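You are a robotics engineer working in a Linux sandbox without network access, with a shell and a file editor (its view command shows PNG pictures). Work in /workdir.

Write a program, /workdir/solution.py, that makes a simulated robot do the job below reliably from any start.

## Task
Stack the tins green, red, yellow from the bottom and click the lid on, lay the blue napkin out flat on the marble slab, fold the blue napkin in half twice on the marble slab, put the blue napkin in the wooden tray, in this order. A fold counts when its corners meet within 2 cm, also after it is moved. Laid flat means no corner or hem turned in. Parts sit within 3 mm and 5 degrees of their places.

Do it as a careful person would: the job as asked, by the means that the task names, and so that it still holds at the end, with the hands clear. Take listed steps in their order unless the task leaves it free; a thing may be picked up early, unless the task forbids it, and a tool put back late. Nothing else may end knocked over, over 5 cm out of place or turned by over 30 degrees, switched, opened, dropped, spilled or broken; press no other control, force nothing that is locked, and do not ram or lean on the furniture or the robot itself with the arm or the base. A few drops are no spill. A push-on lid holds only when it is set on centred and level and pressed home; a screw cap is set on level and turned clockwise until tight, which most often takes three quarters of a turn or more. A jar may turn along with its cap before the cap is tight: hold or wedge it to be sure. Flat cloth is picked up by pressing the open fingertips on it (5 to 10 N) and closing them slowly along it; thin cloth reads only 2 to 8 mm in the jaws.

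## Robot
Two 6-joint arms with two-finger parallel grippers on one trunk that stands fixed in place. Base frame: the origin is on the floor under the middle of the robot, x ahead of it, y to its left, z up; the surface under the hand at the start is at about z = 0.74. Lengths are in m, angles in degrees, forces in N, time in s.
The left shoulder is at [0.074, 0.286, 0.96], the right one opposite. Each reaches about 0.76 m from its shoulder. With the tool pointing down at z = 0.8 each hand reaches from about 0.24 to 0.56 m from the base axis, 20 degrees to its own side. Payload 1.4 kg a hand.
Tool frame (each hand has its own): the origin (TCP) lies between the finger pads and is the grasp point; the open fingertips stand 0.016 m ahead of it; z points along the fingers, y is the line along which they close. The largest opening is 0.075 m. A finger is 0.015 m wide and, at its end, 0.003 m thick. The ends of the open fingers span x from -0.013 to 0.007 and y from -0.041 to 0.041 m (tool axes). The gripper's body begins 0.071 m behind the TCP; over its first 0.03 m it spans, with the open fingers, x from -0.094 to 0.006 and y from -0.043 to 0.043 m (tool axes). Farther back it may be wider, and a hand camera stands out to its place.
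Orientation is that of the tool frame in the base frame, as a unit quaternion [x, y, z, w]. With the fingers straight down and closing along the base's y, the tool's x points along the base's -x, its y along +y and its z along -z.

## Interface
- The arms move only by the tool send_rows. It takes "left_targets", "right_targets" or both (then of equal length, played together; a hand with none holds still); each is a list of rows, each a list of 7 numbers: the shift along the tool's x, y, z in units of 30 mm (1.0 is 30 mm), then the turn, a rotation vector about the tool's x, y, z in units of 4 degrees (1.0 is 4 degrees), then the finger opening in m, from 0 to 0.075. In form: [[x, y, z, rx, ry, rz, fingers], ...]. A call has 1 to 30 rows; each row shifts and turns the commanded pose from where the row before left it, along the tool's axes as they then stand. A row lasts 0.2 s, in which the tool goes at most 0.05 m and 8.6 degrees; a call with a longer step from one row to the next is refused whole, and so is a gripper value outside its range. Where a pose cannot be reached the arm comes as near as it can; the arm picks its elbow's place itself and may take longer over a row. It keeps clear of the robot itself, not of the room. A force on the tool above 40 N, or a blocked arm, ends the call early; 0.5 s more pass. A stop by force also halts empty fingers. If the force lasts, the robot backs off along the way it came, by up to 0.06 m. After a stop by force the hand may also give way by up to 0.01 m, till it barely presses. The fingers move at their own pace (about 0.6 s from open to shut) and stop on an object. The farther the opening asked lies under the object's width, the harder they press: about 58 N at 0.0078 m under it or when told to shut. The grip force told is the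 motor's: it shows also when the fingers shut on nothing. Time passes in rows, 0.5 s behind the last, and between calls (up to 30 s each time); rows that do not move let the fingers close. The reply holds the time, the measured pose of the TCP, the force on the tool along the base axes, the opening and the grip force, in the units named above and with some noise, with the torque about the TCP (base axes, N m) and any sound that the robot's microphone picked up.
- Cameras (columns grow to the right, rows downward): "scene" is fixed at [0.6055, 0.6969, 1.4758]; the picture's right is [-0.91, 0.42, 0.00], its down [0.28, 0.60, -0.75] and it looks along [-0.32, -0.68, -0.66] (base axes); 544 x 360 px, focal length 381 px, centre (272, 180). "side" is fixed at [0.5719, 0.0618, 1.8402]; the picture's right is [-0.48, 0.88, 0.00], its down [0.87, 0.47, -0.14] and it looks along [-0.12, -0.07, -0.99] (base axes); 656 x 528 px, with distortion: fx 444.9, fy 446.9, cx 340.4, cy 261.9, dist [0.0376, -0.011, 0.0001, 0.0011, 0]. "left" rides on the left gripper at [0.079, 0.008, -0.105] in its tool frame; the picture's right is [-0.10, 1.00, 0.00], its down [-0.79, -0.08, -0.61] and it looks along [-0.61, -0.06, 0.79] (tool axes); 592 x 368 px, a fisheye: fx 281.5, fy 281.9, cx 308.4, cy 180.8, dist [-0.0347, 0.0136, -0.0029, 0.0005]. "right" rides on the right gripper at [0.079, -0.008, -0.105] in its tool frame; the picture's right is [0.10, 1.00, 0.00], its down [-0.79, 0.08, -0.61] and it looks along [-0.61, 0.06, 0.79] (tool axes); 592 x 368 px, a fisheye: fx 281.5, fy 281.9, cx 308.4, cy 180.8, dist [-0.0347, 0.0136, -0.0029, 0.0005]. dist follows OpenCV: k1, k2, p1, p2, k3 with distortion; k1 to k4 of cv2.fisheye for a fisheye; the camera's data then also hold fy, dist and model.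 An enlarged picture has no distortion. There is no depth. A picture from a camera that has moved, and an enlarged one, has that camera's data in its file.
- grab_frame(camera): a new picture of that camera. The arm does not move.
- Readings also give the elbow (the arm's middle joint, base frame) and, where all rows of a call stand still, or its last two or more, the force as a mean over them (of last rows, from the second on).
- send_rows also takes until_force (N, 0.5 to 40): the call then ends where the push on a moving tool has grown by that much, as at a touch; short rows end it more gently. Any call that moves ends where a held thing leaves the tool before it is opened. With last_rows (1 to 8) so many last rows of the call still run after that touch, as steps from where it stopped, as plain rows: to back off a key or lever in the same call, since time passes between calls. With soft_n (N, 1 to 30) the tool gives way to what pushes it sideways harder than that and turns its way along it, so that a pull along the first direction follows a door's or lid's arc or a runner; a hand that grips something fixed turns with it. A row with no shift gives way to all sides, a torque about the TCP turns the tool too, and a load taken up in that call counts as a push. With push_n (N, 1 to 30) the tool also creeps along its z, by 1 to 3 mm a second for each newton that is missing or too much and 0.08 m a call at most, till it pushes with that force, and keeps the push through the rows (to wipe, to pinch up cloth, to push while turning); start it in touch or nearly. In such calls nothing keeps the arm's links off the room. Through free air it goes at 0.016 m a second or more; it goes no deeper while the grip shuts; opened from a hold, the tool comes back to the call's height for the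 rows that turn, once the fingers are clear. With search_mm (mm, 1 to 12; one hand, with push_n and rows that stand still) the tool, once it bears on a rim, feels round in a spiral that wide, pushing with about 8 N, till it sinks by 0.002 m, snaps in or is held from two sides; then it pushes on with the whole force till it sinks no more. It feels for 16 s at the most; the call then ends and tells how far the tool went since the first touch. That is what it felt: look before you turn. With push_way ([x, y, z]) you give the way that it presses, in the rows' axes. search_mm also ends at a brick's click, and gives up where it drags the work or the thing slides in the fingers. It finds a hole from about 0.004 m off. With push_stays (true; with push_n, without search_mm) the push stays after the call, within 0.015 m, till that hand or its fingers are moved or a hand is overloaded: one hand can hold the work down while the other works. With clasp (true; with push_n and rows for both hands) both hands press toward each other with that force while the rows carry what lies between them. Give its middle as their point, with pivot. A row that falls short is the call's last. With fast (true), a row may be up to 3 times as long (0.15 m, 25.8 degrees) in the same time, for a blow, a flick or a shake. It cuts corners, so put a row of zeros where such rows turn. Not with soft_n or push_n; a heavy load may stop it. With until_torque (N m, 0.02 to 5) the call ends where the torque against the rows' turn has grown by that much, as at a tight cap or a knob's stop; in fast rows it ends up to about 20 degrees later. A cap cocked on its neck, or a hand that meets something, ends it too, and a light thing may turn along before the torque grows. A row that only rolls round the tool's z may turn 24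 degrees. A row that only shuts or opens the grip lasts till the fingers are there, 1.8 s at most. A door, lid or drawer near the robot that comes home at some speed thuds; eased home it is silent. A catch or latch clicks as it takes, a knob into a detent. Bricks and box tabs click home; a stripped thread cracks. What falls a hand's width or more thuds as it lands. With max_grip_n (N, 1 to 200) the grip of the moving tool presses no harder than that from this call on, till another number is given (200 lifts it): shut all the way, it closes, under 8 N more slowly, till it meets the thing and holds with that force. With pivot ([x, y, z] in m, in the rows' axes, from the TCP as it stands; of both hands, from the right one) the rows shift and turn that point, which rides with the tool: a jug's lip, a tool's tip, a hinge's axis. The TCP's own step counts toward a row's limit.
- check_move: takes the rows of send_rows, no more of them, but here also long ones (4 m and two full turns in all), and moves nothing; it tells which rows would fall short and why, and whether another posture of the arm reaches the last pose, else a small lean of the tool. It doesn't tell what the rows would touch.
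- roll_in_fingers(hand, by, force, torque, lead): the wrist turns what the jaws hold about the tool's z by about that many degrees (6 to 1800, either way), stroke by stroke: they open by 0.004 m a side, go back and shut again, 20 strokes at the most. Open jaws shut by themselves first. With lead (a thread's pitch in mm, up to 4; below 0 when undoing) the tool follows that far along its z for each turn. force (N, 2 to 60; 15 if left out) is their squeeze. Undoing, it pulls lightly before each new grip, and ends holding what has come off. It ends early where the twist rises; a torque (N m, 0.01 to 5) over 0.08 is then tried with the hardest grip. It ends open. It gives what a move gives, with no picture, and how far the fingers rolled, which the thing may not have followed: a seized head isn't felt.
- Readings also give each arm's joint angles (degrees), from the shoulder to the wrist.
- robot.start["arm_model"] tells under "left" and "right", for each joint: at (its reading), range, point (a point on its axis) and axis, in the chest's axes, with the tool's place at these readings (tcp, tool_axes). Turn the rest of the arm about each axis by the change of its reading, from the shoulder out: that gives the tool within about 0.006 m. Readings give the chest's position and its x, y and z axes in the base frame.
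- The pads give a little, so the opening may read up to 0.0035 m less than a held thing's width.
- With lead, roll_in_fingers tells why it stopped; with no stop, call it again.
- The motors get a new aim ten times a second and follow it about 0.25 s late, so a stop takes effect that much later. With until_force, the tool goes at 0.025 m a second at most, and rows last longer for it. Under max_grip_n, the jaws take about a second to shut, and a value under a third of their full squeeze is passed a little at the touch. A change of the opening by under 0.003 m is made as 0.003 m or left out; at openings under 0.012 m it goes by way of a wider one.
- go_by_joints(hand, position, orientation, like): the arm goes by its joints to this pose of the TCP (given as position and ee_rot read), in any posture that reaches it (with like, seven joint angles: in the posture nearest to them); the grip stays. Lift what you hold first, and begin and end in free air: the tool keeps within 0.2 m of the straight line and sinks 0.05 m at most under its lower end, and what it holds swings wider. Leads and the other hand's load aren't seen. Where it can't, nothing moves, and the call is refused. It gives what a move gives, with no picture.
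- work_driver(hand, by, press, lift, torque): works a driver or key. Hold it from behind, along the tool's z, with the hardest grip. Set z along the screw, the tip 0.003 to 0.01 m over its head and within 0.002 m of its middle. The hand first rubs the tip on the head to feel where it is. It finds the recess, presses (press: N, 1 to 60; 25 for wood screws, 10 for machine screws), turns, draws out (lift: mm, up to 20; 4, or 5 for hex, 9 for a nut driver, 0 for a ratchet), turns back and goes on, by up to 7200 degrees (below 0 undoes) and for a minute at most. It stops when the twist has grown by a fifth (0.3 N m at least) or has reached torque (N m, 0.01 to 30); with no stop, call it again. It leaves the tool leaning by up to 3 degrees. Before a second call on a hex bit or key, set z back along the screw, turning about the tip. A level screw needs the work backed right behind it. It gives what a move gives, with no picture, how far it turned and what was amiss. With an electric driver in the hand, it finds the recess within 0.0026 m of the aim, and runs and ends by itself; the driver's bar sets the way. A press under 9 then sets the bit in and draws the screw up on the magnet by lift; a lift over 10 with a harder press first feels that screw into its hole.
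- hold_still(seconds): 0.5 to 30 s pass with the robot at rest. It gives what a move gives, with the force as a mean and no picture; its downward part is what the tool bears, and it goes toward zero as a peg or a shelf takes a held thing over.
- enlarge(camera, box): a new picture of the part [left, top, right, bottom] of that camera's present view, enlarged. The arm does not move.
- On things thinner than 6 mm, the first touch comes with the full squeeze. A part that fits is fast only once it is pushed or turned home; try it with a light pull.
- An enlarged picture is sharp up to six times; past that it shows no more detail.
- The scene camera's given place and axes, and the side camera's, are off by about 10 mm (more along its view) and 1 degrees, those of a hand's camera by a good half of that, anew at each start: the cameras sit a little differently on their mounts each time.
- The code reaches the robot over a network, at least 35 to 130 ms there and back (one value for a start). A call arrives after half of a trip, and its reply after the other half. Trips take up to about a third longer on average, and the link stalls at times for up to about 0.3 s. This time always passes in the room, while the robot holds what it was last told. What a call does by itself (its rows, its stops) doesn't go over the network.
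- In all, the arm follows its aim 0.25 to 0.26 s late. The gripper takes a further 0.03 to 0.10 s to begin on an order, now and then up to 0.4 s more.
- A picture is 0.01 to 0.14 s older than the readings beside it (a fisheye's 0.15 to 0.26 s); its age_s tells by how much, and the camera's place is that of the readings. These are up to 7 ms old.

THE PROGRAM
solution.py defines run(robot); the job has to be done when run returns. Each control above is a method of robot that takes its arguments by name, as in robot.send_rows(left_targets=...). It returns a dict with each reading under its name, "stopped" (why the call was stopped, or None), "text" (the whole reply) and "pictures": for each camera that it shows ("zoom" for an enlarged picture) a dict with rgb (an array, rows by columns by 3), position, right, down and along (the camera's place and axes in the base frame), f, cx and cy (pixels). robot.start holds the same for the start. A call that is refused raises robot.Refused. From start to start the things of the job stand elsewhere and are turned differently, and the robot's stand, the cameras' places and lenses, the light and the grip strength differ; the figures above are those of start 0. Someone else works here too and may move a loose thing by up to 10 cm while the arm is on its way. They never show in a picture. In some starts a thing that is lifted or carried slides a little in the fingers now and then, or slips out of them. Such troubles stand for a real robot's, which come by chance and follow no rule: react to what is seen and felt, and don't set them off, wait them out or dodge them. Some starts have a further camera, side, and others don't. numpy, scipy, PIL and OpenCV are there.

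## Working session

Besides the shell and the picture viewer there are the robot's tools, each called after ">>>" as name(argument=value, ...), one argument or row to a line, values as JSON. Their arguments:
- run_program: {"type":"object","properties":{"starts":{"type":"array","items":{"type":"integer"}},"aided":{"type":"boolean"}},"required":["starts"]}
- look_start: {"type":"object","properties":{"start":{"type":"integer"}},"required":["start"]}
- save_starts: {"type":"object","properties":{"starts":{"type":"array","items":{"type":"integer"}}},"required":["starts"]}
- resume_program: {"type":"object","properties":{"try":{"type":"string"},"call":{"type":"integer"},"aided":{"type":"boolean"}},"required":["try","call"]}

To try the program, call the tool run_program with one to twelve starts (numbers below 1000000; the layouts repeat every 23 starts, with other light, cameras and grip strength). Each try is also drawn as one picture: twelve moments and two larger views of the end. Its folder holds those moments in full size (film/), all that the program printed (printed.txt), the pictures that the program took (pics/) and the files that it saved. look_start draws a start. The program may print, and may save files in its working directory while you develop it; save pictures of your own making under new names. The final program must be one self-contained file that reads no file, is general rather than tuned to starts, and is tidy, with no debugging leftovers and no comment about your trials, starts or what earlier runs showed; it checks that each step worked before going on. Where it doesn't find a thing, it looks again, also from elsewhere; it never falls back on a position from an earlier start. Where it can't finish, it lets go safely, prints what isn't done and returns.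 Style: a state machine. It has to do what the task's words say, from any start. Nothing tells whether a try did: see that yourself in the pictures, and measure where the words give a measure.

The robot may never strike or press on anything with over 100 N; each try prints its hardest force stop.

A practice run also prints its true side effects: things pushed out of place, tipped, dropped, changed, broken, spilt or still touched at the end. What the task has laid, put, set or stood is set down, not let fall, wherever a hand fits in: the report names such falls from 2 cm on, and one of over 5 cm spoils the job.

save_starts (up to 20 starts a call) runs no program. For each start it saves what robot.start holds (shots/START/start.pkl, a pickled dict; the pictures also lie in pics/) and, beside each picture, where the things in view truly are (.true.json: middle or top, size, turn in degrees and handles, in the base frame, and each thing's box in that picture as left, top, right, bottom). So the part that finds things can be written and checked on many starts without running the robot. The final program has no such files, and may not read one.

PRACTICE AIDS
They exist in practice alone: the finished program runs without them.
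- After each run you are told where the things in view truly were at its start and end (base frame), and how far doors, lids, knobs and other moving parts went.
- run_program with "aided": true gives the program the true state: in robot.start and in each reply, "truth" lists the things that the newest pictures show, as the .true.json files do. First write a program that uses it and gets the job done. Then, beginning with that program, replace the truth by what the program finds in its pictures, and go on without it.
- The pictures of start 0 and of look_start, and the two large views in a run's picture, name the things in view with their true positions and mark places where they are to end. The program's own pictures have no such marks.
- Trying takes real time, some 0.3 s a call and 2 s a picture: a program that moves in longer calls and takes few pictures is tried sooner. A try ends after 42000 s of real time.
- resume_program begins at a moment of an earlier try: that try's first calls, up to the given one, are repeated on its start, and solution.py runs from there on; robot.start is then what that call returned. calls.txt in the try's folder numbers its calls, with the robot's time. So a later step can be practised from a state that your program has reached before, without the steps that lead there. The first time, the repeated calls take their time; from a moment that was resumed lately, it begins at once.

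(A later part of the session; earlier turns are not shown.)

```bash
cd /workdir && cat src/b1_view.py src/b3_napkin.py; cat exp/common.py exp/k.py exp/g.py exp/full.py dev/x.sh
```

```text
# ---------------------------------------------------------------- pictures

class View:
    """A picture with its lens and the pose from which it was taken."""

    def __init__(self, picture, balance=(1, 1, 1)):
        self.rgb = np.asarray(picture["rgb"] * np.asarray(balance), np.float32)
        self.glare = 240 * balance[0]
        self.size = np.array(self.rgb.shape[1::-1])
        self.focal = np.array([picture["f"], picture.get("fy", picture["f"])])
        self.centre = np.array([picture["cx"], picture["cy"]]) - 0.5
        self.fisheye = [*picture["dist"][::-1], 1] if picture.get("model") == "fisheye" else None
        axes = np.c_[picture["right"], picture["down"], picture["along"]]
        self.frame = pose(turn(rotvec_of(axes)), picture["position"])
        self.free = np.ones(self.rgb.shape[:2], np.uint8)

    @property
    def eye(self):
        return self.frame[:3, 3]

    def pixels(self, local):
        if self.fisheye is None:
            return local[..., :2] / np.maximum(local[..., 2:], 1e-3) * self.focal + self.centre
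        angle = np.arctan2(norm(local[..., :2]), local[..., 2])
        bent = angle * np.polyval(self.fisheye, angle ** 2)
        return unit(local[..., :2]) * bent[..., None] * self.focal + self.centre

    def project(self, points):
        return self.pixels(apply(inverse(self.frame), points))

    def rays(self, pixels):
        """Directions in the camera's axes."""
        plane = (np.asarray(pixels, float) - self.centre) / self.focal
        if self.fisheye is None:
            return unit(at_height(plane, 1.0))
        angles = np.linspace(0, 1.5, 400)
        angle = np.interp(norm(plane), angles * np.polyval(self.fisheye, angles ** 2), angles)
        return at_height(unit(plane) * np.sin(angle)[..., None], np.cos(angle))

    def read(self, pixels, image=None):
        image = self.rgb if image is None else image
        places = np.clip(pixels, -9, 3e4).astype(np.float32).reshape(-1, pixels.shape[-2], 2)
        return cv2.remap(image, places, None, cv2.INTER_LINEAR).reshape(pixels.shape[:-1] + image.shape[2:])

    def sample(self, points, image=None):
        return self.read(self.project(points), image)

    def shows(self, points):
        return self.sample(points, self.free) > 0

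    def cover(self, points):
        """Marks what lies behind the convex body with these corners as hidden."""
        local = apply(inverse(self.frame), points)
        local = local[local[:, 2] > 0.01]
        if len(local) > 2:
            cv2.fillConvexPoly(self.free, cv2.convexHull(self.pixels(local).round().astype(np.int32)), 0)


class Plan:
    """A square grid on a level plane, for looking at pictures from above."""

    def __init__(self, centre, reach, cell):
        self.cell = cell
        self.origin = np.asarray(centre) - [reach, reach, 0]
        count = int(round(2 * reach / cell)) + 1
        self.points = self.place(np.dstack(np.meshgrid(np.arange(count), np.arange(count))))

    def place(self, cells):
        return self.origin + level(np.asarray(cells) * self.cell)

    def cells(self, points):
        return (points - self.origin)[..., :2] / self.cell

    def best(self, score):
        return self.points[np.unravel_index(np.argmax(score), score.shape)]


def peak_offset(before, peak, after):
    """Where the parabola through three samples has its top, from the middle one."""
    return 0.5 * (before - after) / np.minimum(before - 2 * peak + after, -1e-9)


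# ---------------------------------------------------------------- the slab and the fingertips

def looks_like_marble(rgb):
    red, green, blue = np.moveaxis(rgb, -1, 0)
    return (blue > 0.64 * red) & (blue < 1.1 * red) & (green > 105) & (green > 0.8 * red)


def looks_like_wood(rgb):
    red, green, blue = np.moveaxis(rgb, -1, 0)
    return (blue < 0.62 * red) & (red > 70) & (green > 0.58 * red) & (green < 0.95 * red)


def best_square(plan, votes, side):
    """The square with most votes inside and fewest around it, after its score (1 at best)."""
    best = (-np.inf, None)
    for yaw in np.radians(np.arange(-45, 45, 3)):
        patch = Plan(np.zeros(3), round(0.9 * side / plan.cell) * plan.cell, plan.cell)
        beyond = Square(np.zeros(3), yaw, side).beyond(patch.points)
        inside, around = beyond < 0, (beyond >= 0) & (beyond < 0.08 * side)
        score = cv2.filter2D(votes, -1, (inside / inside.sum() - around / around.sum()) / 2)
        if score.max() > best[0]:
            best = (score.max(), Square(plan.best(score), yaw, side))
    return best


def find_slab(view):
    """The slab's rough place in a view, and how well a marble square on wood fits there."""
    plan = Plan([0.45, 0.0, TABLE_HEIGHT + SLAB_THICKNESS], 0.8, 0.008)
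    rgb = view.sample(plan.points)
    return best_square(plan, (looks_like_marble(rgb) * 1.0 - looks_like_wood(rgb)) * view.shows(plan.points), SLAB_SIDE)


def slab_edges(view, slab, doubt):
    """Rays to the slab's top edges, sought within doubt (radians): rows of side number and direction."""
    found = [np.zeros((0, 4))]
    steps = np.arange(-2 * int(doubt * view.focal[0]) - 36, 2 * int(doubt * view.focal[0]) + 37) / 2
    for side in range(4):
        out, along = slab.outward([side, side + 1])
        edge = slab.centre + slab.side * (out / 2 + np.linspace(-0.475, 0.475, 50)[:, None] * along)
        start = view.project(edge)
        across = unit(view.project(edge + 0.002 * along) - start)[:, ::-1] * [1, -1]
        across *= np.sign(np.sum(across * (view.project(edge + 0.002 * out) - start), 1))[:, None]
        scan = start[:, None] + across[:, None] * steps[:, None]
        rgb = view.read(scan)
        smooth = ndimage.uniform_filter1d(rgb, 8, axis=1)
        fall = -ndimage.gaussian_filter1d(rgb[..., 2], 1.6, axis=1, order=1)
        likely = ((fall > 4) & (fall > np.roll(fall, 1, 1)) & (fall >= np.roll(fall, -1, 1))
                  & np.roll(looks_like_marble(smooth), 8, 1) & np.roll(looks_like_wood(smooth), -26, 1)
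                  & (ndimage.minimum_filter1d(view.read(scan, view.free), 25, axis=1) > 0))
        likely[:, :30] = likely[:, -30:] = False
        rows = np.flatnonzero(likely.any(1))
        if len(rows) < 8:
            continue
        at = np.argmax(fall * likely, 1)[rows]
        offset = steps[at] + peak_offset(fall[rows, at - 1], fall[rows, at], fall[rows, at + 1]) / 2
        rays = view.rays(start[rows] + across[rows] * offset[:, None])
        first, second = np.triu_indices(len(rays), 4)
        in_line = np.abs(unit(np.cross(rays[first], rays[second])) @ rays.T) < 0.0015
        rays = rays[in_line[in_line.sum(1).argmax()]]
        if len(rays) >= 8:
            found.append(np.c_[np.full(len(rays), side), rays])
    return np.concatenate(found)


def edge_misfit(frame, edges, slab):
    """The angles by which edge rays from a camera pose miss the slab's edges, in units of their noise."""
    out, along = slab.outward(edges[:, 0]), slab.outward(edges[:, 0] + 1)
    normals = unit(np.cross(slab.centre + slab.side / 2 * out - frame[:3, 3], along))
    return np.sum(normals * (edges[:, 1:] @ frame[:3, :3].T), 1) / 0.002


def white_balance(views, slab):
    """Gains for the colour channels that give the marble its usual tint."""
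    rgb = np.array([view.sample(Plan(slab.centre, 0.12, 0.01).points) for view in views])
    rgb = rgb[looks_like_marble(rgb) & (rgb.max(-1) < 245)]
    return MARBLE_TINT / np.median(rgb / rgb[:, 1:2], axis=0)


def find_fingertips(view, expected):
    """Rays to the two dark fingertips seen against the slab near the expected pixels, or None."""
    grey = cv2.GaussianBlur(view.rgb.mean(2), (0, 0), 1.0)
    reach = int(0.16 * view.focal[0])
    tips = []
    for column, row in expected.round().astype(int):
        left, top = max(column - reach, 0), max(row - reach, 0)
        patch = grey[top:row + reach, left:column + reach]
        bright, dark = np.percentile(patch, [70, 1])
        if dark > 0.6 * bright:
            return None
        labels, _ = ndimage.label(patch < (bright + dark) / 2)
        rows, columns = np.nonzero(labels == np.bincount(labels[-1], labels[-1] > 0).argmax())
        if rows.min() < 3:
            return None
        end = rows <= rows.min() + 0.008 * view.focal[0]
        tips.append([left + columns[end].mean(), top + rows.min() - 0.5])
    return view.rays(tips)


# ---------------------------------------------------------------- seeing the napkin and the tray

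def looks_like_tray(rgb):
    red, green, blue = np.moveaxis(rgb, -1, 0)
    return (green - blue < 0.49 * (red - blue)) & (red > 1.25 * blue) & (green > 0.42 * red) & (red > 40)


def find_tray(view, around):
    """The tray's place near a point, on that level, and how well a reddish square fits there."""
    plan = Plan(around, 0.3, 0.002)
    rgb = view.sample(plan.points)
    napkin = morph(blueness(rgb) > 0.16, cv2.MORPH_CLOSE, 8)
    votes = np.where(looks_like_tray(rgb) | napkin, 1.0 - 0.3 * napkin, -1.0 * (looks_like_wood(rgb) | looks_like_marble(rgb)))
    return best_square(plan, votes * view.shows(plan.points), TRAY_SIDE)


def blueness(rgb):
    return np.log((rgb[..., 2] + 12) / (rgb[..., 0] + 12))


def morph(mask, operation, radius):
    kernel = cv2.getStructuringElement(cv2.MORPH_ELLIPSE, (2 * radius + 1, 2 * radius + 1))
    return cv2.morphologyEx(mask.astype(np.uint8), operation, kernel) > 0


def weave_of(blue, mask):
    """The local direction of the check, as complex numbers with four times its bearing."""
    down, across = np.gradient(cv2.GaussianBlur(blue.astype(np.float32), (0, 0), 2))
    weights = np.hypot(down, across) * morph(mask, cv2.MORPH_ERODE, 4)
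    angles = 4 * np.arctan2(down, across)
    real, imaginary, total = (cv2.GaussianBlur(weights * part, (0, 0), 14) for part in (np.cos(angles), np.sin(angles), 1))
    return (real + 1j * imaginary) / (total + 1e-4)


def fit_line(points, start, end, doubt=0.02):
    """Shifts the ends of a stretch sideways, by about doubt at most, onto the line that most of the points follow."""
    along = unit(level(end - start))
    across = np.cross(UP, along)
    shares = (points - start) @ along / norm(level(end - start))
    shifts = consensus(np.c_[1 - shares, shares], (points - start) @ across, np.ones(len(points)), np.full(2, doubt), 0.003)
    return np.array([start, end]) + shifts[:, None] * across


def legs_of(corners):
    """For each corner of a four-sided figure, the directions of its sides: lengthwise, then across."""
    return unit(corners[[[1, 3], [0, 2], [3, 1], [2, 0]]] - corners[:, None])


class Cloth:
    """The napkin's silhouette on a plan with millimetre cells, pieced together from views."""

    def __init__(self, plan, views):
        self.plan, self.views = plan, views
        shown, blue, stripes = np.zeros((3, *plan.points.shape[:2]), bool)
        for view in views:
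            rgb, fresh = view.sample(plan.points), view.shows(plan.points) & ~shown
            tint = cv2.GaussianBlur(blueness(rgb), (0, 0), 1)
            blue |= morph(fresh & (tint > 0.16) & (rgb[..., 2] > rgb[..., 0] + 14), cv2.MORPH_OPEN, 1)
            stripes |= fresh & (tint > -0.115) & (rgb[..., 0] < view.glare)
            shown |= fresh
        stripes = morph(stripes & morph(blue, cv2.MORPH_DILATE, 9), cv2.MORPH_OPEN, 2)
        labels, _ = ndimage.label(ndimage.binary_fill_holes(morph(blue | stripes, cv2.MORPH_CLOSE, 9)))
        self.mask = mask = (labels > 0) & (labels == np.bincount(labels.ravel(), blue.ravel()).argmax())
        self.share = mask.sum() * (plan.cell / NAPKIN_SIDE) ** 2
        if self.share < 0.03:
            raise Setback("the napkin is not in sight")
        self.centre = plan.points[mask].mean(0)
        self.hidden = plan.points[morph(mask, cv2.MORPH_DILATE, 12) & ~shown][::40]
        columns, rows = cv2.findContours(mask.astype(np.uint8), cv2.RETR_EXTERNAL, cv2.CHAIN_APPROX_NONE)[0][0][::3, 0].T
        border, weave = plan.points[rows, columns], weave_of(blue, mask)[rows, columns]
        inward = unit(np.cross(np.roll(border, -6, 0) - np.roll(border, 6, 0), UP))
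        behind, ahead = (unit(level(np.roll(border, steps, 0) - border)) for steps in (12, -12))
        hemness, *leg_fits = (np.real(weave * np.exp(-4j * bearing(way))) for way in (inward, behind, ahead))
        cornerness = np.maximum(np.min(leg_fits, axis=0), 0) * np.cross(behind, ahead)[:, 2]
        in_view = morph(shown, cv2.MORPH_ERODE, 6)[rows, columns]
        if in_view.sum() < 20:
            raise Setback("the napkin's edge is not in sight")
        self.outline, self.inward, self.hemness, self.cornerness = (part[in_view] for part in (border, inward, hemness, cornerness))

    def near_hem(self):
        """The right and left end of the longest straight hem that faces the robot."""
        facing = (self.inward[:, 0] > 0.6) & (self.hemness > 0.2)
        if facing.sum() >= 20:
            points = self.outline[facing]
            start, end = fit_line(points, *(np.median(points, 0) + [[0, -0.15, 0], [0, 0.15, 0]]), 0.08)
            along = unit(end - start)
            places, offsets = np.array([along, np.cross(along, UP)]) @ (self.outline - start).T
            hem = places[facing & (np.abs(offsets) < 0.012) & (np.abs(self.inward @ along) < 0.4)]
            if len(hem) >= 20:
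                places = places[(np.abs(offsets) < 0.015) & (places > hem.min() - 0.025) & (places < hem.max() + 0.025)]
                return start + np.array([[places.min()], [places.max()]]) * along
        return np.array([self.centre, self.centre])

    def corners(self):
        """The corners of the best four-sided figure: near right, far right, far left, near left."""
        box = self.plan.place(cv2.boxPoints(cv2.minAreaRect(self.plan.cells(self.outline).astype(np.float32))))
        box = at_height(box[np.argsort(bearing(box - box.mean(0)))], self.centre[2])
        lines = []
        for start, end in zip(box, np.roll(box, -1, 0)):
            inward = np.cross(UP, unit(end - start))
            points = self.outline[(self.inward @ inward > 0.8) & ((self.outline - start) @ inward < 0.05)]
            lines.append(np.cross(*at_height(fit_line(points, start, end), 1.0)))
        crossings = np.cross(np.roll(lines, 1, 0), lines)
        crossings = at_height(crossings / crossings[:, 2:], self.centre[2])
        return np.array([self.sharpen(*corner) for corner in zip(crossings, legs_of(crossings))])

    def sharpen(self, corner, legs):
        """Moves a corner to where the stretches of the outline next to it would meet."""
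        for _ in range(2):
            places = ((self.outline - corner) @ np.linalg.pinv(legs)).T
            beside = (np.abs(places) < 0.015) & (np.abs(places[::-1] - 0.025) < 0.011)
            corner = corner + (np.array([np.median(np.r_[off[near], 0]) for off, near in zip(places, beside)]) + 0.0007) @ legs
        return corner

    def gaps(self, points):
        """How far points lie from the outline."""
        return cdist(points[:, :2], self.outline[:, :2]).min(1)


class Swatch:
    """The look of the napkin at one of its corners, by which that corner is found again."""

    def __init__(self, views, corner, legs):
        self.tints = self.sample(views, corner, legs, -15, 48)

    @staticmethod
    def sample(views, corner, legs, first, last):
        """The tints on a millimetre grid along a corner's legs."""
        points = corner + np.dstack(np.meshgrid(*[np.arange(first, last) / 1000] * 2)) @ legs
        tints = np.select([view.shows(points) for view in views], [blueness(view.sample(points)) for view in views])
        return cv2.GaussianBlur(np.clip(tints, -0.18, 0.3).astype(np.float32), (0, 0), 1.5)

    def find(self, views, guess, legs, reach, margin):
        """The corner's place within reach (mm) of a guess, and how well it fits; margin (mm) is the bare ground round it."""
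        area = self.sample(views, guess, legs, -margin - reach, 48 + reach)
        fits = cv2.matchTemplate(area, self.tints[15 - margin:, 15 - margin:], cv2.TM_CCOEFF_NORMED)
        _, fit, _, cell = cv2.minMaxLoc(fits)
        return guess + (np.array(cell) - reach) / 1000 @ legs, fit
mm=lambda x:(np.array(x)*1e3).round().astype(int).tolist()
PP=dict(adv=0.5,pre=1.5,depth=0.028,dip=2,pull=0.008,high=0.0,inset=0.025,widen=0.002)
def runno(): return int(os.getcwd().split('/runs/')[1][:3])
def truec(rig):
    sl=rig.slab; return sl.centre+(np.array(tru('blue napkin')['own_corners'])-SPY.truth['marble slab']['top'])@yawed(sl.yaw).T
def spread4(tag=''):
    if 'blue napkin' not in SPY.truth: return
    c=np.array(tru('blue napkin')['own_corners']); d=cdist(c,c)[np.triu_indices(4,1)]; log('SPREAD',tag,mm(d[d<0.15]),mm(c-[0,0,0.75]),'top',mm(tru('blue napkin')['top_z']-0.75))
MOMENTS={}
def moment(run,ck,call=None):
    for l in open(f'/workdir/runs/{run}/calls.txt'):
        if l.split()[0]==str(call or ck): MOMENTS[float(l.split()[1])]=(run,ck,call or ck)
def moment2(run,ck,run2,call):
    for l in open(f'/workdir/runs/{run2}/calls.txt'):
        if l.split()[0]==str(call): MOMENTS[float(l.split()[1])]=(run,ck,call)
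def auto(f):
    global run
    def run(robot):
        k=min(MOMENTS,key=lambda k:abs(k-robot.start['time'])); job=quick(robot,*MOMENTS[k]); log('FROM',MOMENTS[k]); job.__dict__.setdefault('leeway',1.0)
        try: f(job,job.rig,job.napkin)
        except Exception: log(traceback.format_exc())
        log('END')
_ra=ClothHands.lay_hem
def _ra2(h,ways,onward):
    rec('landed',h.rig); _ra(h,ways,onward); spread4('released')
ClothHands.lay_hem=_ra2
STOP=(); ONCE=True
def main(job):
    while job.state!='done' and job.visits[job.state]<30 and job.state not in STOP:
        s=job.state; job.visits[s]+=1; job.step()
        if s in('fold_once','fold_twice','put_away'):
            fixed('scene',job.napkin.cloth.centre,0.14 if s=='fold_once' else 0.1,s); spread4(s)
            if ONCE and (s=='put_away' and job.state!='find_napkin' or not job.folds and job.state!='find_napkin'): break
def onward(job,rig,n): job.state='find_napkin'; main(job)
def relc(rig,tag,ref=2):
    c=truec(rig); d=cdist(c,c).max(); log('REL',tag,mm(c-at_height(c[ref],rig.slab.centre[2])),'max3',mm(d),'max2',mm(cdist(c[:,:2],c[:,:2]).max()),'ref',mm(c[ref,:2]),'top',mm(tru('blue napkin')['top_z']-0.75))
_wrap(ClothHands,'smooth',lambda h,*a:(spread4('smoothed'),rec('smoothed',h.rig)))
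_rel=ClothHands.release
def _rel2(h,arms): arms=list(arms); log('  release at',[round(a.opening*1e3,1) for a in arms]); _rel(h,arms)
ClothHands.release=_rel2
def rec(tag,rig,**k):
    if 'blue napkin' in SPY.truth: pickle.dump(dict(tag=tag,n=SPY.n,true=truec(rig),top=tru('blue napkin')['top_z'],pp=dict(PP),tips={a.name:a.pose for a in rig.arms},jaws={a.name:a.opening for a in rig.arms},**k),open('rec.pkl','ab'))
_fold=Napkin.fold
def _fold2(n,bites,routes,layers):
    rec('before',n.rig,layers=layers,state=JOB[0].state,est=n.cloth.corners,bites={a.name:(b.edge,b.inward) for a,b in bites.items()},routes={a.name:r for a,r in routes.items()},sw=[s.tints for s in n.swatches])
    _fold(n,bites,routes,layers); rec('after',n.rig)
Napkin.fold=_fold2
_wrap(ClothHands,'pinch',lambda h,*a:rec('pinched',h.rig))
_wrap(Swatch,'find',lambda s,r,views,guess,legs,*a:rec('find',JOB[0].rig,guess=guess,legs=legs,tints=s.tints,found=r,est=JOB[0].napkin.cloth.corners))
_wrap(Napkin,'put_away',lambda n,r:n.find_corner(n.swatches[2],1))
moment('119_start2',209)
STOP=('find_napkin',)
def f(job,rig,n): main(job)
auto(f)
FOLD_TOLERANCE=np.inf
auto(onward)
FOLD_TOLERANCE=np.inf; LIMIT=2000
#!/bin/bash
cd /workdir; dev/mkexp.sh src/*.py dev/hooks.py dev/jobhooks.py dev/clothhooks.py "$@"
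```

```bash
cd /workdir && sed -n 108,190p src/c_rig.py; cat dev/hooks.py dev/jobhooks.py dev/clothhooks.py dev/lib.py dev/ed.py
```

```text
class Rig:
    """Both arms with their cameras, and what they have to keep clear of."""

    def __init__(self, robot):
        self.robot = robot
        self.arms = self.left, self.right = [Arm(name, robot.start) for name in HANDS]
        self.slab, self.tray = None, None
        self.posts = {"mast": (2 * UP, 0.04)}
        self.sounds = ""
        self.random = np.random.default_rng(0)

    def other(self, arm):
        return self.right if arm is self.left else self.left

    def nearer(self, point):
        return min(self.arms, key=lambda arm: arm.distance(point))

    @property
    def table(self):
        return TABLE_HEIGHT if self.slab is None else self.slab.centre[2] - SLAB_THICKNESS

    def on_surface(self, points):
        heights = SLAB_THICKNESS * (self.slab.beyond(level(points)) < 0)
        if self.tray is not None:
            beyond = self.tray.beyond(level(points))
            heights = np.select([beyond < -TRAY_WALL, beyond < 0], [TRAY_FLOOR, TRAY_HEIGHT], heights)
        return at_height(points, self.table + heights)

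    # ------------------------------------------------------------ keeping clear

    def clearance(self, arm, angles, opening=JAW_OPEN, ignore=(), other_balls=None):
        """The least distance of the arm from the table, the robot and the upright things in posts."""
        balls, other = arm.balls(angles, opening), self.other(arm)
        others = other.balls(other.angles) if other_balls is None else other_balls
        hand, both_radii = slice(len(HAND_BALLS)), ARM_RADII[:, None] + ARM_RADII
        past_trunk = np.where(LEFT, np.abs(balls), balls) - np.abs(arm.chain.foot) - [0.11, 0.12, -0.05]
        gaps = [(balls[..., 4:, 2] - ARM_RADII[4:]).min(-1) - self.table - TRAY_HEIGHT + 0.004,
                arms_apart(balls, others),
                (norm(balls[..., hand, None, :] - balls[..., None, -3:, :]) - both_radii[hand, -3:]).min((-1, -2)) - 0.015,
                (norm(np.maximum(past_trunk, 0)) - ARM_RADII)[..., :-3].min(-1)]
        for name, (top, radius) in self.posts.items():
            if name not in ignore:
                beside, above = norm(level(balls - top)) - radius, balls[..., 2] - top[2]
                gaps.append((np.hypot(np.maximum(beside, 0), np.maximum(above, 0)) - ARM_RADII).min(-1))
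        return np.min(gaps, axis=0)

    def strain(self, arm, targets, opening, ignore=(), other_balls=None):
        """A cost for poses: small in easy reach, infinite out of reach or too close to something."""
        angles, room = arm.solve(targets)
        clear = self.clearance(arm, angles, opening, ignore, other_balls)
        cost = np.maximum(12 - room, 0) / 12 + np.maximum(0.025 - clear, 0) / 0.025
        return np.where((room > 2) & (clear > 0.004), cost, np.inf)

    @staticmethod
    def cheapest_route(arm, options, costs, start):
        """Picks one pose from each row of options so that costs and joint travel are least; returns poses and cost."""
        totals, previous, choices = np.zeros(1), arm.solve(start)[0][None], []
        for angles, cost in zip(arm.solve(options)[0], costs):
            ways = totals + 10 * cdist(angles, previous, "sqeuclidean")
            totals, previous = ways.min(1) + cost, angles
            choices.append(ways.argmin(1))
        picks = [totals.argmin()]
        for choice in choices[:0:-1]:
            picks.insert(0, choice[picks[0]])
        return options[np.arange(len(options)), picks], totals.min()

    # ------------------------------------------------------------ moving

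    def note(self, reply):
        for arm in self.arms:
            arm.read(reply)
        self.sounds += " ".join(line for line in reply["text"].splitlines() if line.startswith("heard"))

    def wait(self, seconds=0.5):
        self.note(self.robot.hold_still(seconds=seconds))

    def send(self, tracks, jaws=None):
        """Plays one list of joint aims per arm, a row each; a step that is too long for a row is halved."""
        tracks = {arm: np.array([arm.aim, *track]) for arm, track in tracks.items()}
        rows = {arm: arm.rows(track, (jaws or {}).get(arm, arm.jaw)) for arm, track in tracks.items()}
        too_long = np.any([(norm(steps[:, :3]) > 1.63) | (norm(steps[:, 3:6]) > 2.1) for steps in rows.values()], axis=0)


# ================================================================ DEV HOOKS
import pickle, time, os, traceback, copy
np.set_printoptions(precision=4, suppress=True, linewidth=180)
_lf = open('log.txt', 'a') if '/runs/' in os.getcwd() else None
class Spy:
    def __init__(s, robot, n=0):
        s._r=robot; s.n=n; s.start=robot.start; s.Refused=robot.Refused; s.truth={}; s.t=robot.start.get('time',0); s.see(robot.start); s.t0=time.time(); print(time.strftime('%H:%M:%S'),file=_lf)
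    def see(s,r):
        for t in r.get('truth') or []: s.truth[t['name']]=t
        s.t=r.get('time',s.t); s.last=r
    def __getattr__(s, name):
        f=getattr(s._r,name)
        def call(**k):
            s.n+=1; r=f(**k); s.see(r)
            extra=[l for l in r['text'].splitlines() if not l.startswith(('time','left_','right_','chest','taken','stops so far')) and 'f, cx' not in l and 'joints allow' not in l]
            if extra or r['stopped']: log('  REPLY',name,r['stopped'],extra,r.get('left_joint angles'),r.get('right_joint angles'))
            return r
        return call
SPY=None; SHOTS=[]
def log(*a): print(f'[{SPY.n} {SPY.t:.0f}s {time.time()-SPY.t0:.0f}r]' if SPY else '',*a,file=_lf,flush=True)
def keep(view,tag='',**k):
    v=copy.copy(view); v.rgb=view.rgb.clip(0,255).astype(np.uint8)
    os.makedirs('v',exist_ok=True); pickle.dump(dict(view=v.__dict__,tag=tag,n=SPY.n,truth=copy.deepcopy(SPY.truth),**k),open(f'v/{SPY.n:04d}.pkl','wb'))
def _wrap(cls,name,after):
    f=getattr(cls,name)
    def g(self,*a,**k):
        r=f(self,*a,**k); after(self,r,*a,**k); return r
    setattr(cls,name,g)
_keep=lambda rig,v,arm,*a,**k: keep(v,arm.name,hand=arm.pose,opening=arm.opening,slab=rig.slab.__dict__)
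_wrap(Rig,'snapshot',_keep); _wrap(Rig,'look',_keep)
_FIX={}
def fixed(cam,c,r,tag=''):
    if cam not in _FIX: _FIX[cam]=View(SPY.grab_frame(camera=cam)['pictures'][cam])
    v=_FIX[cam]; px=v.project(np.array(c)+r*np.r_[np.eye(3),-np.eye(3)])
    box=np.clip(np.r_[px.min(0),px.max(0)],0,np.r_[v.size,v.size]).round().astype(int).tolist()
    try: keep(View(SPY.enlarge(camera=cam,box=box)['pictures']['zoom']),cam+' '+str(tag))
    except SPY.Refused as e: log('refused',e)
def tru(n): return [t for k,t in SPY.truth.items() if n in k][0]
def rel(a,b):
    try: return ((np.array(tru(a)['centre'])-tru(b)['centre'])*1e3).round(1),tru(a)['tilt']
    except Exception: return ''
def _cg(t,v): h=t.held; log('  grip',t.load,(t.grip[:3,3]*1e3).round(1),'tilt',np.degrees(h[:2,2]).round(1),'open',t.carrier.opening)
_wrap(Tiffin,'check_grip',_cg)
_wrap(Tiffin,'plan',lambda t,r,n:log('PLAN',n,r[0].name,r[2]))
_wrap(Tiffin,'aim_at_stack',lambda t,r:log('  aimed',rel(t.load,t.stack[-1]),((t.held[:3,3]-t.places[t.stack[-1]])*1e3).round(1)))
_wrap(Tiffin,'refind',lambda t,r,a,n:log('  refind',n,r[:3,3],np.degrees(r[:2,2]).round(1)))
Job.note=lambda j,e:log('SETBACK',j.state,repr(e),[f.name for f in traceback.extract_tb(e.__traceback__) if f.name!='g'][1:])
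def checkpoint(job):
    r=job.rig.robot; job.rig.robot=None; os.makedirs('ck',exist_ok=True)
    class P(pickle.Pickler):
        def persistent_id(s,o): return o.__name__ if isinstance(o,type) and globals().get(o.__name__) is o and o.__module__==Job.__module__ else None
    with open(f'ck/{SPY.n:04d}.pkl','wb') as f: P(f).dump((job,SPY.truth))
    job.rig.robot=r
def restore(robot,run,n):
    global SPY
    class U(pickle.Unpickler):
        def persistent_load(s,name): return globals()[name]
    job,truth=U(open(f'/workdir/runs/{run}/ck/{n:04d}.pkl','rb')).load()
    SPY=job.rig.robot=Spy(robot,n); SPY.truth={**truth,**SPY.truth}
    return job
_wrap(Job,'step',lambda j,r:(log('STATE ->',j.state),checkpoint(j)))
RESUME=None
def main(job): job.run()
def run(robot):
    global SPY
    if RESUME: job=restore(robot,*RESUME)
    else: SPY=Spy(robot); job=Job(SPY)
    try: main(job)
    except Exception: log(traceback.format_exc())
    log('END')
def quick(robot,run,n,base=0):
    job=restore(robot,run,n); SPY.n=base
    job.__dict__.setdefault('scrapes',0); job.rig.__dict__.setdefault('tray',getattr(job.napkin,'tray',None)); job.folds=job.folds or 0; job.napkin.hands.misses=0; JOB[0]=job
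    for a in job.rig.arms: a.read(robot.start); a.aim=a.angles; a.jaw=a.opening if a.opening>0.008 else 0.0
    return job
def nap(tag=''):
    t=tru('blue napkin'); c=np.array(t['own_corners']); log('NAP',tag,(c*1e3).round().astype(int).tolist(),'open',t['lies_open'],'top',t['top_z'],'jaws',[round(SPY.last[h+'_opening']*1e3,1) for h in HANDS if h+'_opening' in SPY.last]); return c
def desc(p): return f"yaw {np.degrees(bearing(-(turn_onto(p[:3, 2], -UP) @ p[:3, 0]))):.0f} z {p[:3,2].round(2)}"
def close_up(rig,arm,r=0.06): rig.snapshot(arm,ring(arm.tip,r))
def script(f,*ck):
    global run
    def run(robot):
        job=quick(robot,*ck)
        try: f(job,job.rig,ClothHands(job.rig))
        except Exception: log(traceback.format_exc())
        log('END')
LASTN={}
def _ci(c,r,plan,views): LASTN['views']=list(views)
_wrap(Cloth,'__init__',_ci)
def _dump():
    os.makedirs('n',exist_ok=True); pickle.dump(LASTN['d'],open(f"n/{LASTN['d']['n']:04d}.pkl",'wb'))
def _obs(n,r,centre,*a):
    c=n.cloth; im=np.zeros(c.plan.points.shape,np.uint8)
    for v in LASTN['views'][::-1]:
        s=v.shows(c.plan.points); im[s]=v.sample(c.plan.points).clip(0,255)[s]
    t=SPY.truth.get('blue napkin'); sl=n.rig.slab; tc=None
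    if t: tc=sl.centre+(np.array(t['own_corners'])-SPY.truth['marble slab']['top'])@yawed(sl.yaw).T
    who=[f.name for f in traceback.extract_stack() if f.name not in('g','_obs')][-1]
    LASTN['d']=dict(n=SPY.n,who=who,im=cv2.imencode('.png',im)[1],centre=c.plan.points.mean((0,1)),c=c.centre,outline=c.outline,hem=c.near_hem(),true=tc,open=t and t['lies_open'],bites=[],slab=sl.__dict__); _dump()
    log('  seen',who,len(LASTN['views']),'share',round(c.share,2),'hem',norm(np.diff(c.near_hem(),axis=0)).round(3),'open',t and t['lies_open'])
_wrap(Napkin,'observe',_obs)
_pinch=ClothHands.pinch
def _pn(h,bites,*a):
    if 'd' in LASTN: LASTN['d']['bites']+=[(b.edge,b.inward) for b in bites.values()]; _dump()
    try: _pinch(h,bites,*a)
    finally: log('  drawn',[(a.name,round(a.opening*1e3,1),mm(a.tip-b.middle),desc(a.pose)) for a,b in bites.items()])
ClothHands.pinch=_pn
FILM=False
_follow=Rig.follow
def _fo(rig,routes,pace=0.03):
    r=np.array(list(routes.values())[0])
    if FILM and traceback.extract_stack()[-2].name=='carry' and r[:,2,3].max()>1.0:
        j=r[:,2,3].argmax()+1; _follow(rig,{a:q[:j] for a,q in routes.items()},pace)
        fixed('scene',np.mean([a.tip for a in routes],0)-0.16*UP,0.21,'hang'); routes={a:q[j:] for a,q in routes.items()}
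    _follow(rig,routes,pace)
Rig.follow=_fo
Cloth.__getstate__=lambda c:{**c.__dict__,'views':[]}
Plan.__getstate__=lambda p:{**p.__dict__,'points':p.points.astype(np.float32)}
def _shape(j,r,*a):
    c=j.napkin.cloth
    try:
        co=c.corners; sides=np.roll(co,-1,0)-co; m=lambda x:(np.array(x)*1e3).round().astype(int).tolist()
        s=['sides',m(norm(sides)),'cg',m(c.gaps(co)),'eg',m(c.gaps((co+np.linspace(0.1,.9,12)[:,None,None]*sides).reshape(-1,3)).max())]
        if 'blue napkin' in SPY.truth: tc=np.array(tru('blue napkin')['own_corners']); s+=['true',m(norm(np.roll(tc,-1,0)-tc)),m(norm(tc[:2]-tc[2:])),tru('blue napkin')['lies_open']]
        log('  SHAPE',j.state,'->',r,*s)
        if j.folds and 'blue napkin' in SPY.truth: nap()
    except Exception as e: log('  SHAPE',e)
_wrap(Job,'next_for_napkin',_shape)
def _sw(s,r,views,guess,legs,reach,margin):
    e=''
    if 'blue napkin' in SPY.truth: c=truec(JOB[0].rig); d=c-r[0]; e=mm(d[norm(d)<0.06])
    log('  swatch','top' if not margin else 'low','shift',mm(r[0]-guess)[:2],'fit',round(r[1],2),'true-found',e)
_wrap(Swatch,'find',_sw)
JOB=[None]
_step=Job.step
def _st(j): JOB[0]=j; _step(j)
Job.step=_st
LIMIT=2400
def _lim(j,r):
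    if time.time()-SPY.t0>LIMIT and not j.folds: raise TimeoutError('dev limit')
_wrap(Job,'step',_lim)
import sys,glob,pickle,os
sys.path.insert(0,'/workdir/dev')
from mont import *
for _f in sorted(glob.glob('/workdir/src/*.py')): exec(compile(open(_f).read(),_f,'exec'))
np.set_printoptions(precision=4, suppress=True, linewidth=180)
def lv(f):
    d=pickle.load(open(f,'rb')); v=View.__new__(View); v.__dict__=d['view']; v.rgb=v.rgb.astype(np.float32); d['v']=v; v.__dict__.setdefault('glare',225)
    if 'slab' in d: d['slab']=Square(**d['slab'])
    return d
def rundir(r): return sorted(glob.glob(f'/workdir/runs/{r}')+glob.glob(f'/workdir/runs/{r}_*'))[0]
def views(r,lo=0,hi=99999): return [lv(f) for f in sorted(glob.glob(rundir(r)+'/v/*.pkl')) if lo<=int(os.path.basename(f)[:4])<=hi]
def u8(a): return np.ascontiguousarray(np.clip(a,0,255).astype(np.uint8))
def ck(run,n=None):
    class U(pickle.Unpickler):
        def persistent_load(s,name): return globals()[name]
    fs=sorted(glob.glob(rundir(run)+'/ck/*.pkl'))
    return U(open(fs[-1] if n is None else f'{rundir(run)}/ck/{n:04d}.pkl','rb')).load()
import json
def things(s): 
    T={}
    for f in glob.glob(f'/workdir/shots/{s}/pics/*.true.json'): T.update({t['name']:t for t in json.load(open(f))['things']})
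    return T
class FakeRobot:
    def __init__(s,n): s.start=load(n)
def fake(n):
    rig=Rig(FakeRobot(n)); T=things(n); rig.slab=Square(np.array(T['marble slab']['top']),0.0,SLAB_SIDE)
    g=np.array(T['green tiffin tin']['centre']); rig.posts['lid']=(at_height(g,0.871),0.045); rig.posts['knob']=(at_height(g,0.888),0.013)
    return rig,T
def ed(f,*pairs):
    f=f if f[0]=='/' else '/workdir/'+f; s=open(f).read()
    for a,b in zip(pairs[::2],pairs[1::2]):
        assert s.count(a)==1,(s.count(a),a)
        s=s.replace(a,b)
    open(f,'w').write(s)

def cut(f,a,b,new=''):
    f='/workdir/'+f; s=open(f).read(); i=s.index(a); j=s.index(b,i) if b else len(s); open(f,'w').write(s[:i]+new+s[j:])
```

```bash
cd /workdir && ls runs/121_start15/; grep -n "def f" -A40 runs/121_start15/solution.py 2>/dev/null | tail -60; cat runs/121_start15/log.txt | cut -c1-220
```

```text
calls.txt
ck
film
film.png
log.txt
n
pics
printed.txt
rec.pkl
solution.py
v
2085-np.set_printoptions(precision=4, suppress=True, linewidth=180)
2086-_lf = open('log.txt', 'a') if '/runs/' in os.getcwd() else None
2087-class Spy:
2088-    def __init__(s, robot, n=0):
2089-        s._r=robot; s.n=n; s.start=robot.start; s.Refused=robot.Refused; s.truth={}; s.t=robot.start.get('time',0); s.see(robot.start); s.t0=time.time(); print(time.strftime('%H:%M:%S'),file=_lf)
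--
2114:def fixed(cam,c,r,tag=''):
2115-    if cam not in _FIX: _FIX[cam]=View(SPY.grab_frame(camera=cam)['pictures'][cam])
2116-    v=_FIX[cam]; px=v.project(np.array(c)+r*np.r_[np.eye(3),-np.eye(3)])
2117-    box=np.clip(np.r_[px.min(0),px.max(0)],0,np.r_[v.size,v.size]).round().astype(int).tolist()
2118-    try: keep(View(SPY.enlarge(camera=cam,box=box)['pictures']['zoom']),cam+' '+str(tag))
2119-    except SPY.Refused as e: log('refused',e)
2120-def tru(n): return [t for k,t in SPY.truth.items() if n in k][0]
2121-def rel(a,b):
2122-    try: return ((np.array(tru(a)['centre'])-tru(b)['centre'])*1e3).round(1),tru(a)['tilt']
2123-    except Exception: return ''
2124-def _cg(t,v): h=t.held; log('  grip',t.load,(t.grip[:3,3]*1e3).round(1),'tilt',np.degrees(h[:2,2]).round(1),'open',t.carrier.opening)
2125-_wrap(Tiffin,'check_grip',_cg)
2126-_wrap(Tiffin,'plan',lambda t,r,n:log('PLAN',n,r[0].name,r[2]))
2127-_wrap(Tiffin,'aim_at_stack',lambda t,r:log('  aimed',rel(t.load,t.stack[-1]),((t.held[:3,3]-t.places[t.stack[-1]])*1e3).round(1)))
2128-_wrap(Tiffin,'refind',lambda t,r,a,n:log('  refind',n,r[:3,3],np.degrees(r[:2,2]).round(1)))
2129-Job.note=lambda j,e:log('SETBACK',j.state,repr(e),[f.name for f in traceback.extract_tb(e.__traceback__) if f.name!='g'][1:])
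2130-def checkpoint(job):
2131-    r=job.rig.robot; job.rig.robot=None; os.makedirs('ck',exist_ok=True)
2132-    class P(pickle.Pickler):
2133-        def persistent_id(s,o): return o.__name__ if isinstance(o,type) and globals().get(o.__name__) is o and o.__module__==Job.__module__ else None
2134-    with open(f'ck/{SPY.n:04d}.pkl','wb') as f: P(f).dump((job,SPY.truth))
2135-    job.rig.robot=r
2136-def restore(robot,run,n):
2137-    global SPY
2138-    class U(pickle.Unpickler):
2139-        def persistent_load(s,name): return globals()[name]
2140-    job,truth=U(open(f'/workdir/runs/{run}/ck/{n:04d}.pkl','rb')).load()
2141-    SPY=job.rig.robot=Spy(robot,n); SPY.truth={**truth,**SPY.truth}
2142-    return job
2143-_wrap(Job,'step',lambda j,r:(log('STATE ->',j.state),checkpoint(j)))
2144-RESUME=None
2145-def main(job): job.run()
2146-def run(robot):
2147-    global SPY
2148-    if RESUME: job=restore(robot,*RESUME)
2149-    else: SPY=Spy(robot); job=Job(SPY)
2150-    try: main(job)
2151-    except Exception: log(traceback.format_exc())
2152-    log('END')
2153-def quick(robot,run,n,base=0):
2154-    job=restore(robot,run,n); SPY.n=base
--
2275:def f(job,rig,n):
2276-    r=runno(); h=n.hands; c=n.cloth.corners; mid=c.mean(0); R,L=(c[0]+c[1])/2,(c[2]+c[3])/2; al=unit(L-R); ac=np.cross(al,UP)
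2277-    half,width,taut={121:(0.135,0.042,0.004),122:(0.118,0.042,0.004),123:(0.135,0.070,0.004)}[r]
2278-    sides={rig.left:half*al,rig.right:-half*al}; relc(rig,'flat')
2279-    h.pinch({a:Bite.astride(mid+s,ac,width) for a,s in sides.items()}); relc(rig,'pinched'); fixed('scene',mid,0.17,'pinched')
2280-    sides={a:s*(1+taut/half) for a,s in sides.items()}
2281-    h.carry({a:[a.tip+0.05*UP,mid+s+[0.06,0,0.15],mid+s+[0.15,0,0.16]] for a,s in sides.items()}); spread4('hang'); fixed('scene',mid+[0.15,0,0.08],0.15,'hang')
2282-    way=drape(mid+[0.15,0,0.14],mid+[-0.1,0,0.015],1.1)
2283-    h.carry({a:way+s for a,s in sides.items()},0,0.9); spread4('laid'); fixed('scene',mid,0.15,'laid')
2284-    h.release(sides); spread4('released'); n.observe(mid,0.2); fixed('scene',mid,0.15,'released'); spread4('seen')
2285-    job.folds=1; checkpoint(job)
2286-auto(f)
04:37:42
[295 396s 0r] FROM ('099_start15', 295, 295)
[295 396s 0r] REL flat [[-327, 290, 1], [-14, 300, 1], [0, 0, 1], [-306, -23, 1]] max3 437 max2 437 ref [569, 151] top 9
[305 418s 23r]   drawn [('left', 1.8, [-1, 0, 2], 'yaw -87 z [-0.  0. -1.]'), ('right', 1.8, [1, 6, 4], 'yaw 93 z [-0.02  0.5  -0.87]')]
[305 418s 23r] REL pinched [[-298, 299, 1], [-15, 312, 1], [0, 0, 1], [-280, -14, 1]] max3 422 max2 422 ref [556, 145] top 17
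[308 423s 41r] SPREAD hang [10, 20] [[548, 447, 14], [550, 439, 19], [588, 152, 13], [570, 161, 13]] top 172
[311 428s 61r] SPREAD laid [3, 8] [[439, 451, 1], [441, 449, 1], [453, 141, 4], [446, 139, 2]] top 30
[312 428s 61r]   release at [1.8, 1.8]
[314 432s 68r] SPREAD released [3, 8] [[439, 451, 1], [441, 449, 1], [453, 141, 4], [446, 139, 2]] top 10
[321 446s 76r]   seen f 2 share 0.51 hem [0.321] open 0.49
[322 446s 77r] SPREAD seen [3, 8] [[439, 451, 1], [441, 449, 1], [453, 141, 4], [446, 139, 2]] top 10
[322 446s 77r] END
```

```bash
cd /workdir/dev && cat n.py seq.py && python3 seq.py 119 2>&1 | cut -c1-260
```

```text
#!/usr/bin/env python3
# n.py RUNGLOB cols size [who filter] [lo hi]
import sys,os; sys.path.insert(0,"/workdir/dev"); os.system("rm -f /workdir/view/v.png")
from lib import *
def recs(run):
    for r in sorted(set(sum([glob.glob(f'/workdir/runs/{a}')+glob.glob(f'/workdir/runs/{a}_*') for a in run.split(',')],[]))):
        for f in sorted(glob.glob(r+'/n/*.pkl')):
            d=pickle.load(open(f,'rb')); d['name']=os.path.basename(r).replace('_start','/'); yield d
def draw(d,size,R=0.23):
    im=cv2.imdecode(d['im'],1); o=d['outline']; c=(o.min(0)+o.max(0))/2; k=size/(2*R); h=(len(im)-1)/2000
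    px=lambda p:tuple(((np.array(p)-c)[:2]*k+size/2).round().astype(int).tolist())
    M=np.array([[k/1000,0,(d['centre'][0]-h-c[0])*k+size/2],[0,k/1000,(d['centre'][1]-h-c[1])*k+size/2]])
    im=cv2.warpAffine(cv2.GaussianBlur(im,(0,0),max(0.3,350/k)),M,(size,size))
    if d['true'] is not None:
        for i,p in enumerate(d['true']): cv2.circle(im,px(p),4,[(255,0,0),(255,255,0),(0,255,0),(255,0,255)][i],2)
    for e,i in d['bites']: cv2.line(im,px(e-0.01*i),px(e+0.028*i),(255,60,0),3)
    cv2.line(im,px(d['hem'][0]-0.008*AHEAD),px(d['hem'][1]-0.008*AHEAD),(0,255,0),1)
    for j,t in enumerate([f"{d['name']} {d['n']}",f"{d['who']} {d['open']}"]):
        for col,w in (((0,0,0),3),((255,255,255),1)): cv2.putText(im,t,(2,[11,size-4][j]),0,0.42,col,w,cv2.LINE_AA)
    return im
if __name__=='__main__':
    a=sys.argv[1:]; ds=[d for d in recs(a[0]) if (len(a)<4 or any(t in d['who'] for t in a[3].split(','))) and (len(a)<6 or int(a[4])<=d['n']<=int(a[5]))]
    print(len(ds)); save('v',montage([draw(d,int(a[2]),float(os.environ.get('R',0.23))) for d in ds],int(a[1])))
class Top:
    def __init__(s,im): s.im=im.astype(np.float32); s.glare=245
    def sample(s,p): return s.im
    def shows(s,p): return s.im.sum(-1)>0
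def cloth_of(d):
    im=cv2.imdecode(d['im'],1); return Cloth(Plan(d['centre'],(len(im)-1)/2000,0.001),[Top(im)])
#!/usr/bin/env python3
import sys,glob,re,os
for d in sorted(sum([glob.glob(f'/workdir/runs/{r}*') for r in sys.argv[1].split(',')],[])):
    out=[]
    for l in open(d+'/log.txt'):
        m=re.match(r'\[(\d+) (\d+)s (\d+)r\]',l)
        if m: n,t,r=m.groups()
        if 'STATE ->' in l:
            s=l.split()[-1]
            if s not in('move_part','stretch'): out.append(f'{s}@{n}')
        elif 'SETBACK' in l: out.append('!'+re.search(r'\(.(.*?).\) \[',l).group(1)[-95:].replace('the arm was stopped: ','').replace('; the commanded pose is now the measured one','')[-45:]+'!')
        elif 'Error' in l: out.append(l.strip()[:80])
    print(os.path.basename(d),f'{t}s {r}r:',' '.join(out))
119_start1 2071s 4536r: find_parts@72 find_napkin@249 draw_out@253 draw_out@291 lay_flat@325 scrape@341 fold_once@367 unfold@421 !caught two layers! find_napkin@434 unfold@438 !caught two layers! find_napkin@450 unfold@454 !caught two layers! find_napkin@466 u
119_start18 1728s 4522r: find_parts@71 find_napkin@268 draw_out@272 draw_out@304 draw_out@334 draw_out@369 draw_out@403 draw_out@439 lay_flat@470 scrape@491 scrape@514 scrape@538 lay_flat@563 !out of reach! find_napkin@574 scrape@581 !out of reach! find_napkin
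119_start2 1760s 1625r: find_parts@71 !the yellow part is not where it was! find_parts@209 !the yellow part is not where it was! find_parts@220 !not in sight: red, yellow! find_parts@262 !the yellow part is not where it was! find_parts@275 !not in sight: red, 
119_start21 2243s 4501r: find_parts@72 find_napkin@339 draw_out@343 draw_out@380 lay_flat@411 centre@432 scrape@446 scrape@468 scrape@490 fold_once@518 near@577 unfold@591 scrape@613 fold_once@638 near@661 unfold@674 lay_flat@693 fold_once@710 near@767 unfold@
119_start22 1839s 4561r: find_parts@71 find_napkin@250 draw_out@254 draw_out@287 draw_out@321 draw_out@356 lay_flat@390 scrape@408 fold_once@433 near@486 unfold@502 lay_flat@523 lay_flat@543 lay_flat@563 lay_flat@585 lay_flat@603 lay_flat@621 lay_flat@640 draw
119_start27 2400s 4922r: find_parts@72 find_napkin@225 draw_out@229 scrape@265 scrape@287 scrape@310 lay_flat@332 centre@350 fold_once@365 unfold@418 !caught two layers! find_napkin@431 unfold@435 scrape@456 fold_once@478 unfold@530 !caught two layers! find_na
119_start3 2494s 4882r: find_parts@72 find_napkin@241 draw_out@245 lay_flat@277 fold_once@297 near@353 unfold@370 !caught two layers! find_napkin@382 unfold@389 !caught two layers! find_napkin@401 unfold@405 !caught two layers! find_napkin@417 unfold@424 !e ar
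119_start32 2240s 4504r: find_parts@72 find_napkin@367 draw_out@371 !the cloth did not come up between the fingers! find_napkin@380 draw_out@383 lay_flat@415 scrape@433 fold_once@459 unfold@510 scrape@533 centre@562 fold_once@585 unfold@637 draw_out@666 draw_o
119_start4 1928s 4578r: find_parts@72 !w 7 (left hand): the held thing left the tool! find_parts@103 !the lid part is not where it was! find_parts@207 find_napkin@255 draw_out@259 draw_out@290 draw_out@325 lay_flat@362 centre@384 fold_once@399 unfold@439 lay_f
119_start41 1980s 4533r: find_parts@71 find_napkin@262 draw_out@266 draw_out@299 lay_flat@330 scrape@351 scrape@373 scrape@396 lay_flat@415 scrape@434 scrape@458 scrape@482 lay_flat@504 scrape@525 scrape@547 scrape@569 lay_flat@591 scrape@612 scrape@635 scrape
119_start6 2011s 4643r: find_parts@72 find_napkin@248 draw_out@252 draw_out@285 lay_flat@318 scrape@339 fold_once@360 unfold@397 !caught two layers! find_napkin@410 unfold@414 !out of reach! find_napkin@426 lay_flat@433 fold_once@453 near@507 near@521 unfold@5
119_start9 2017s 4584r: find_parts@71 !w 4 (left hand): the held thing left the tool! find_parts@215 find_napkin@341 draw_out@345 draw_out@382 lay_flat@417 scrape@444 fold_once@468 unfold@522 !the cloth did not come up between the fingers! find_napkin@535 unfo
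```

```bash
cd /workdir/dev && R=0.2 python3 n.py 119_start41,119_start18 7 230 lay_flat,scrape
```

```text
54
```

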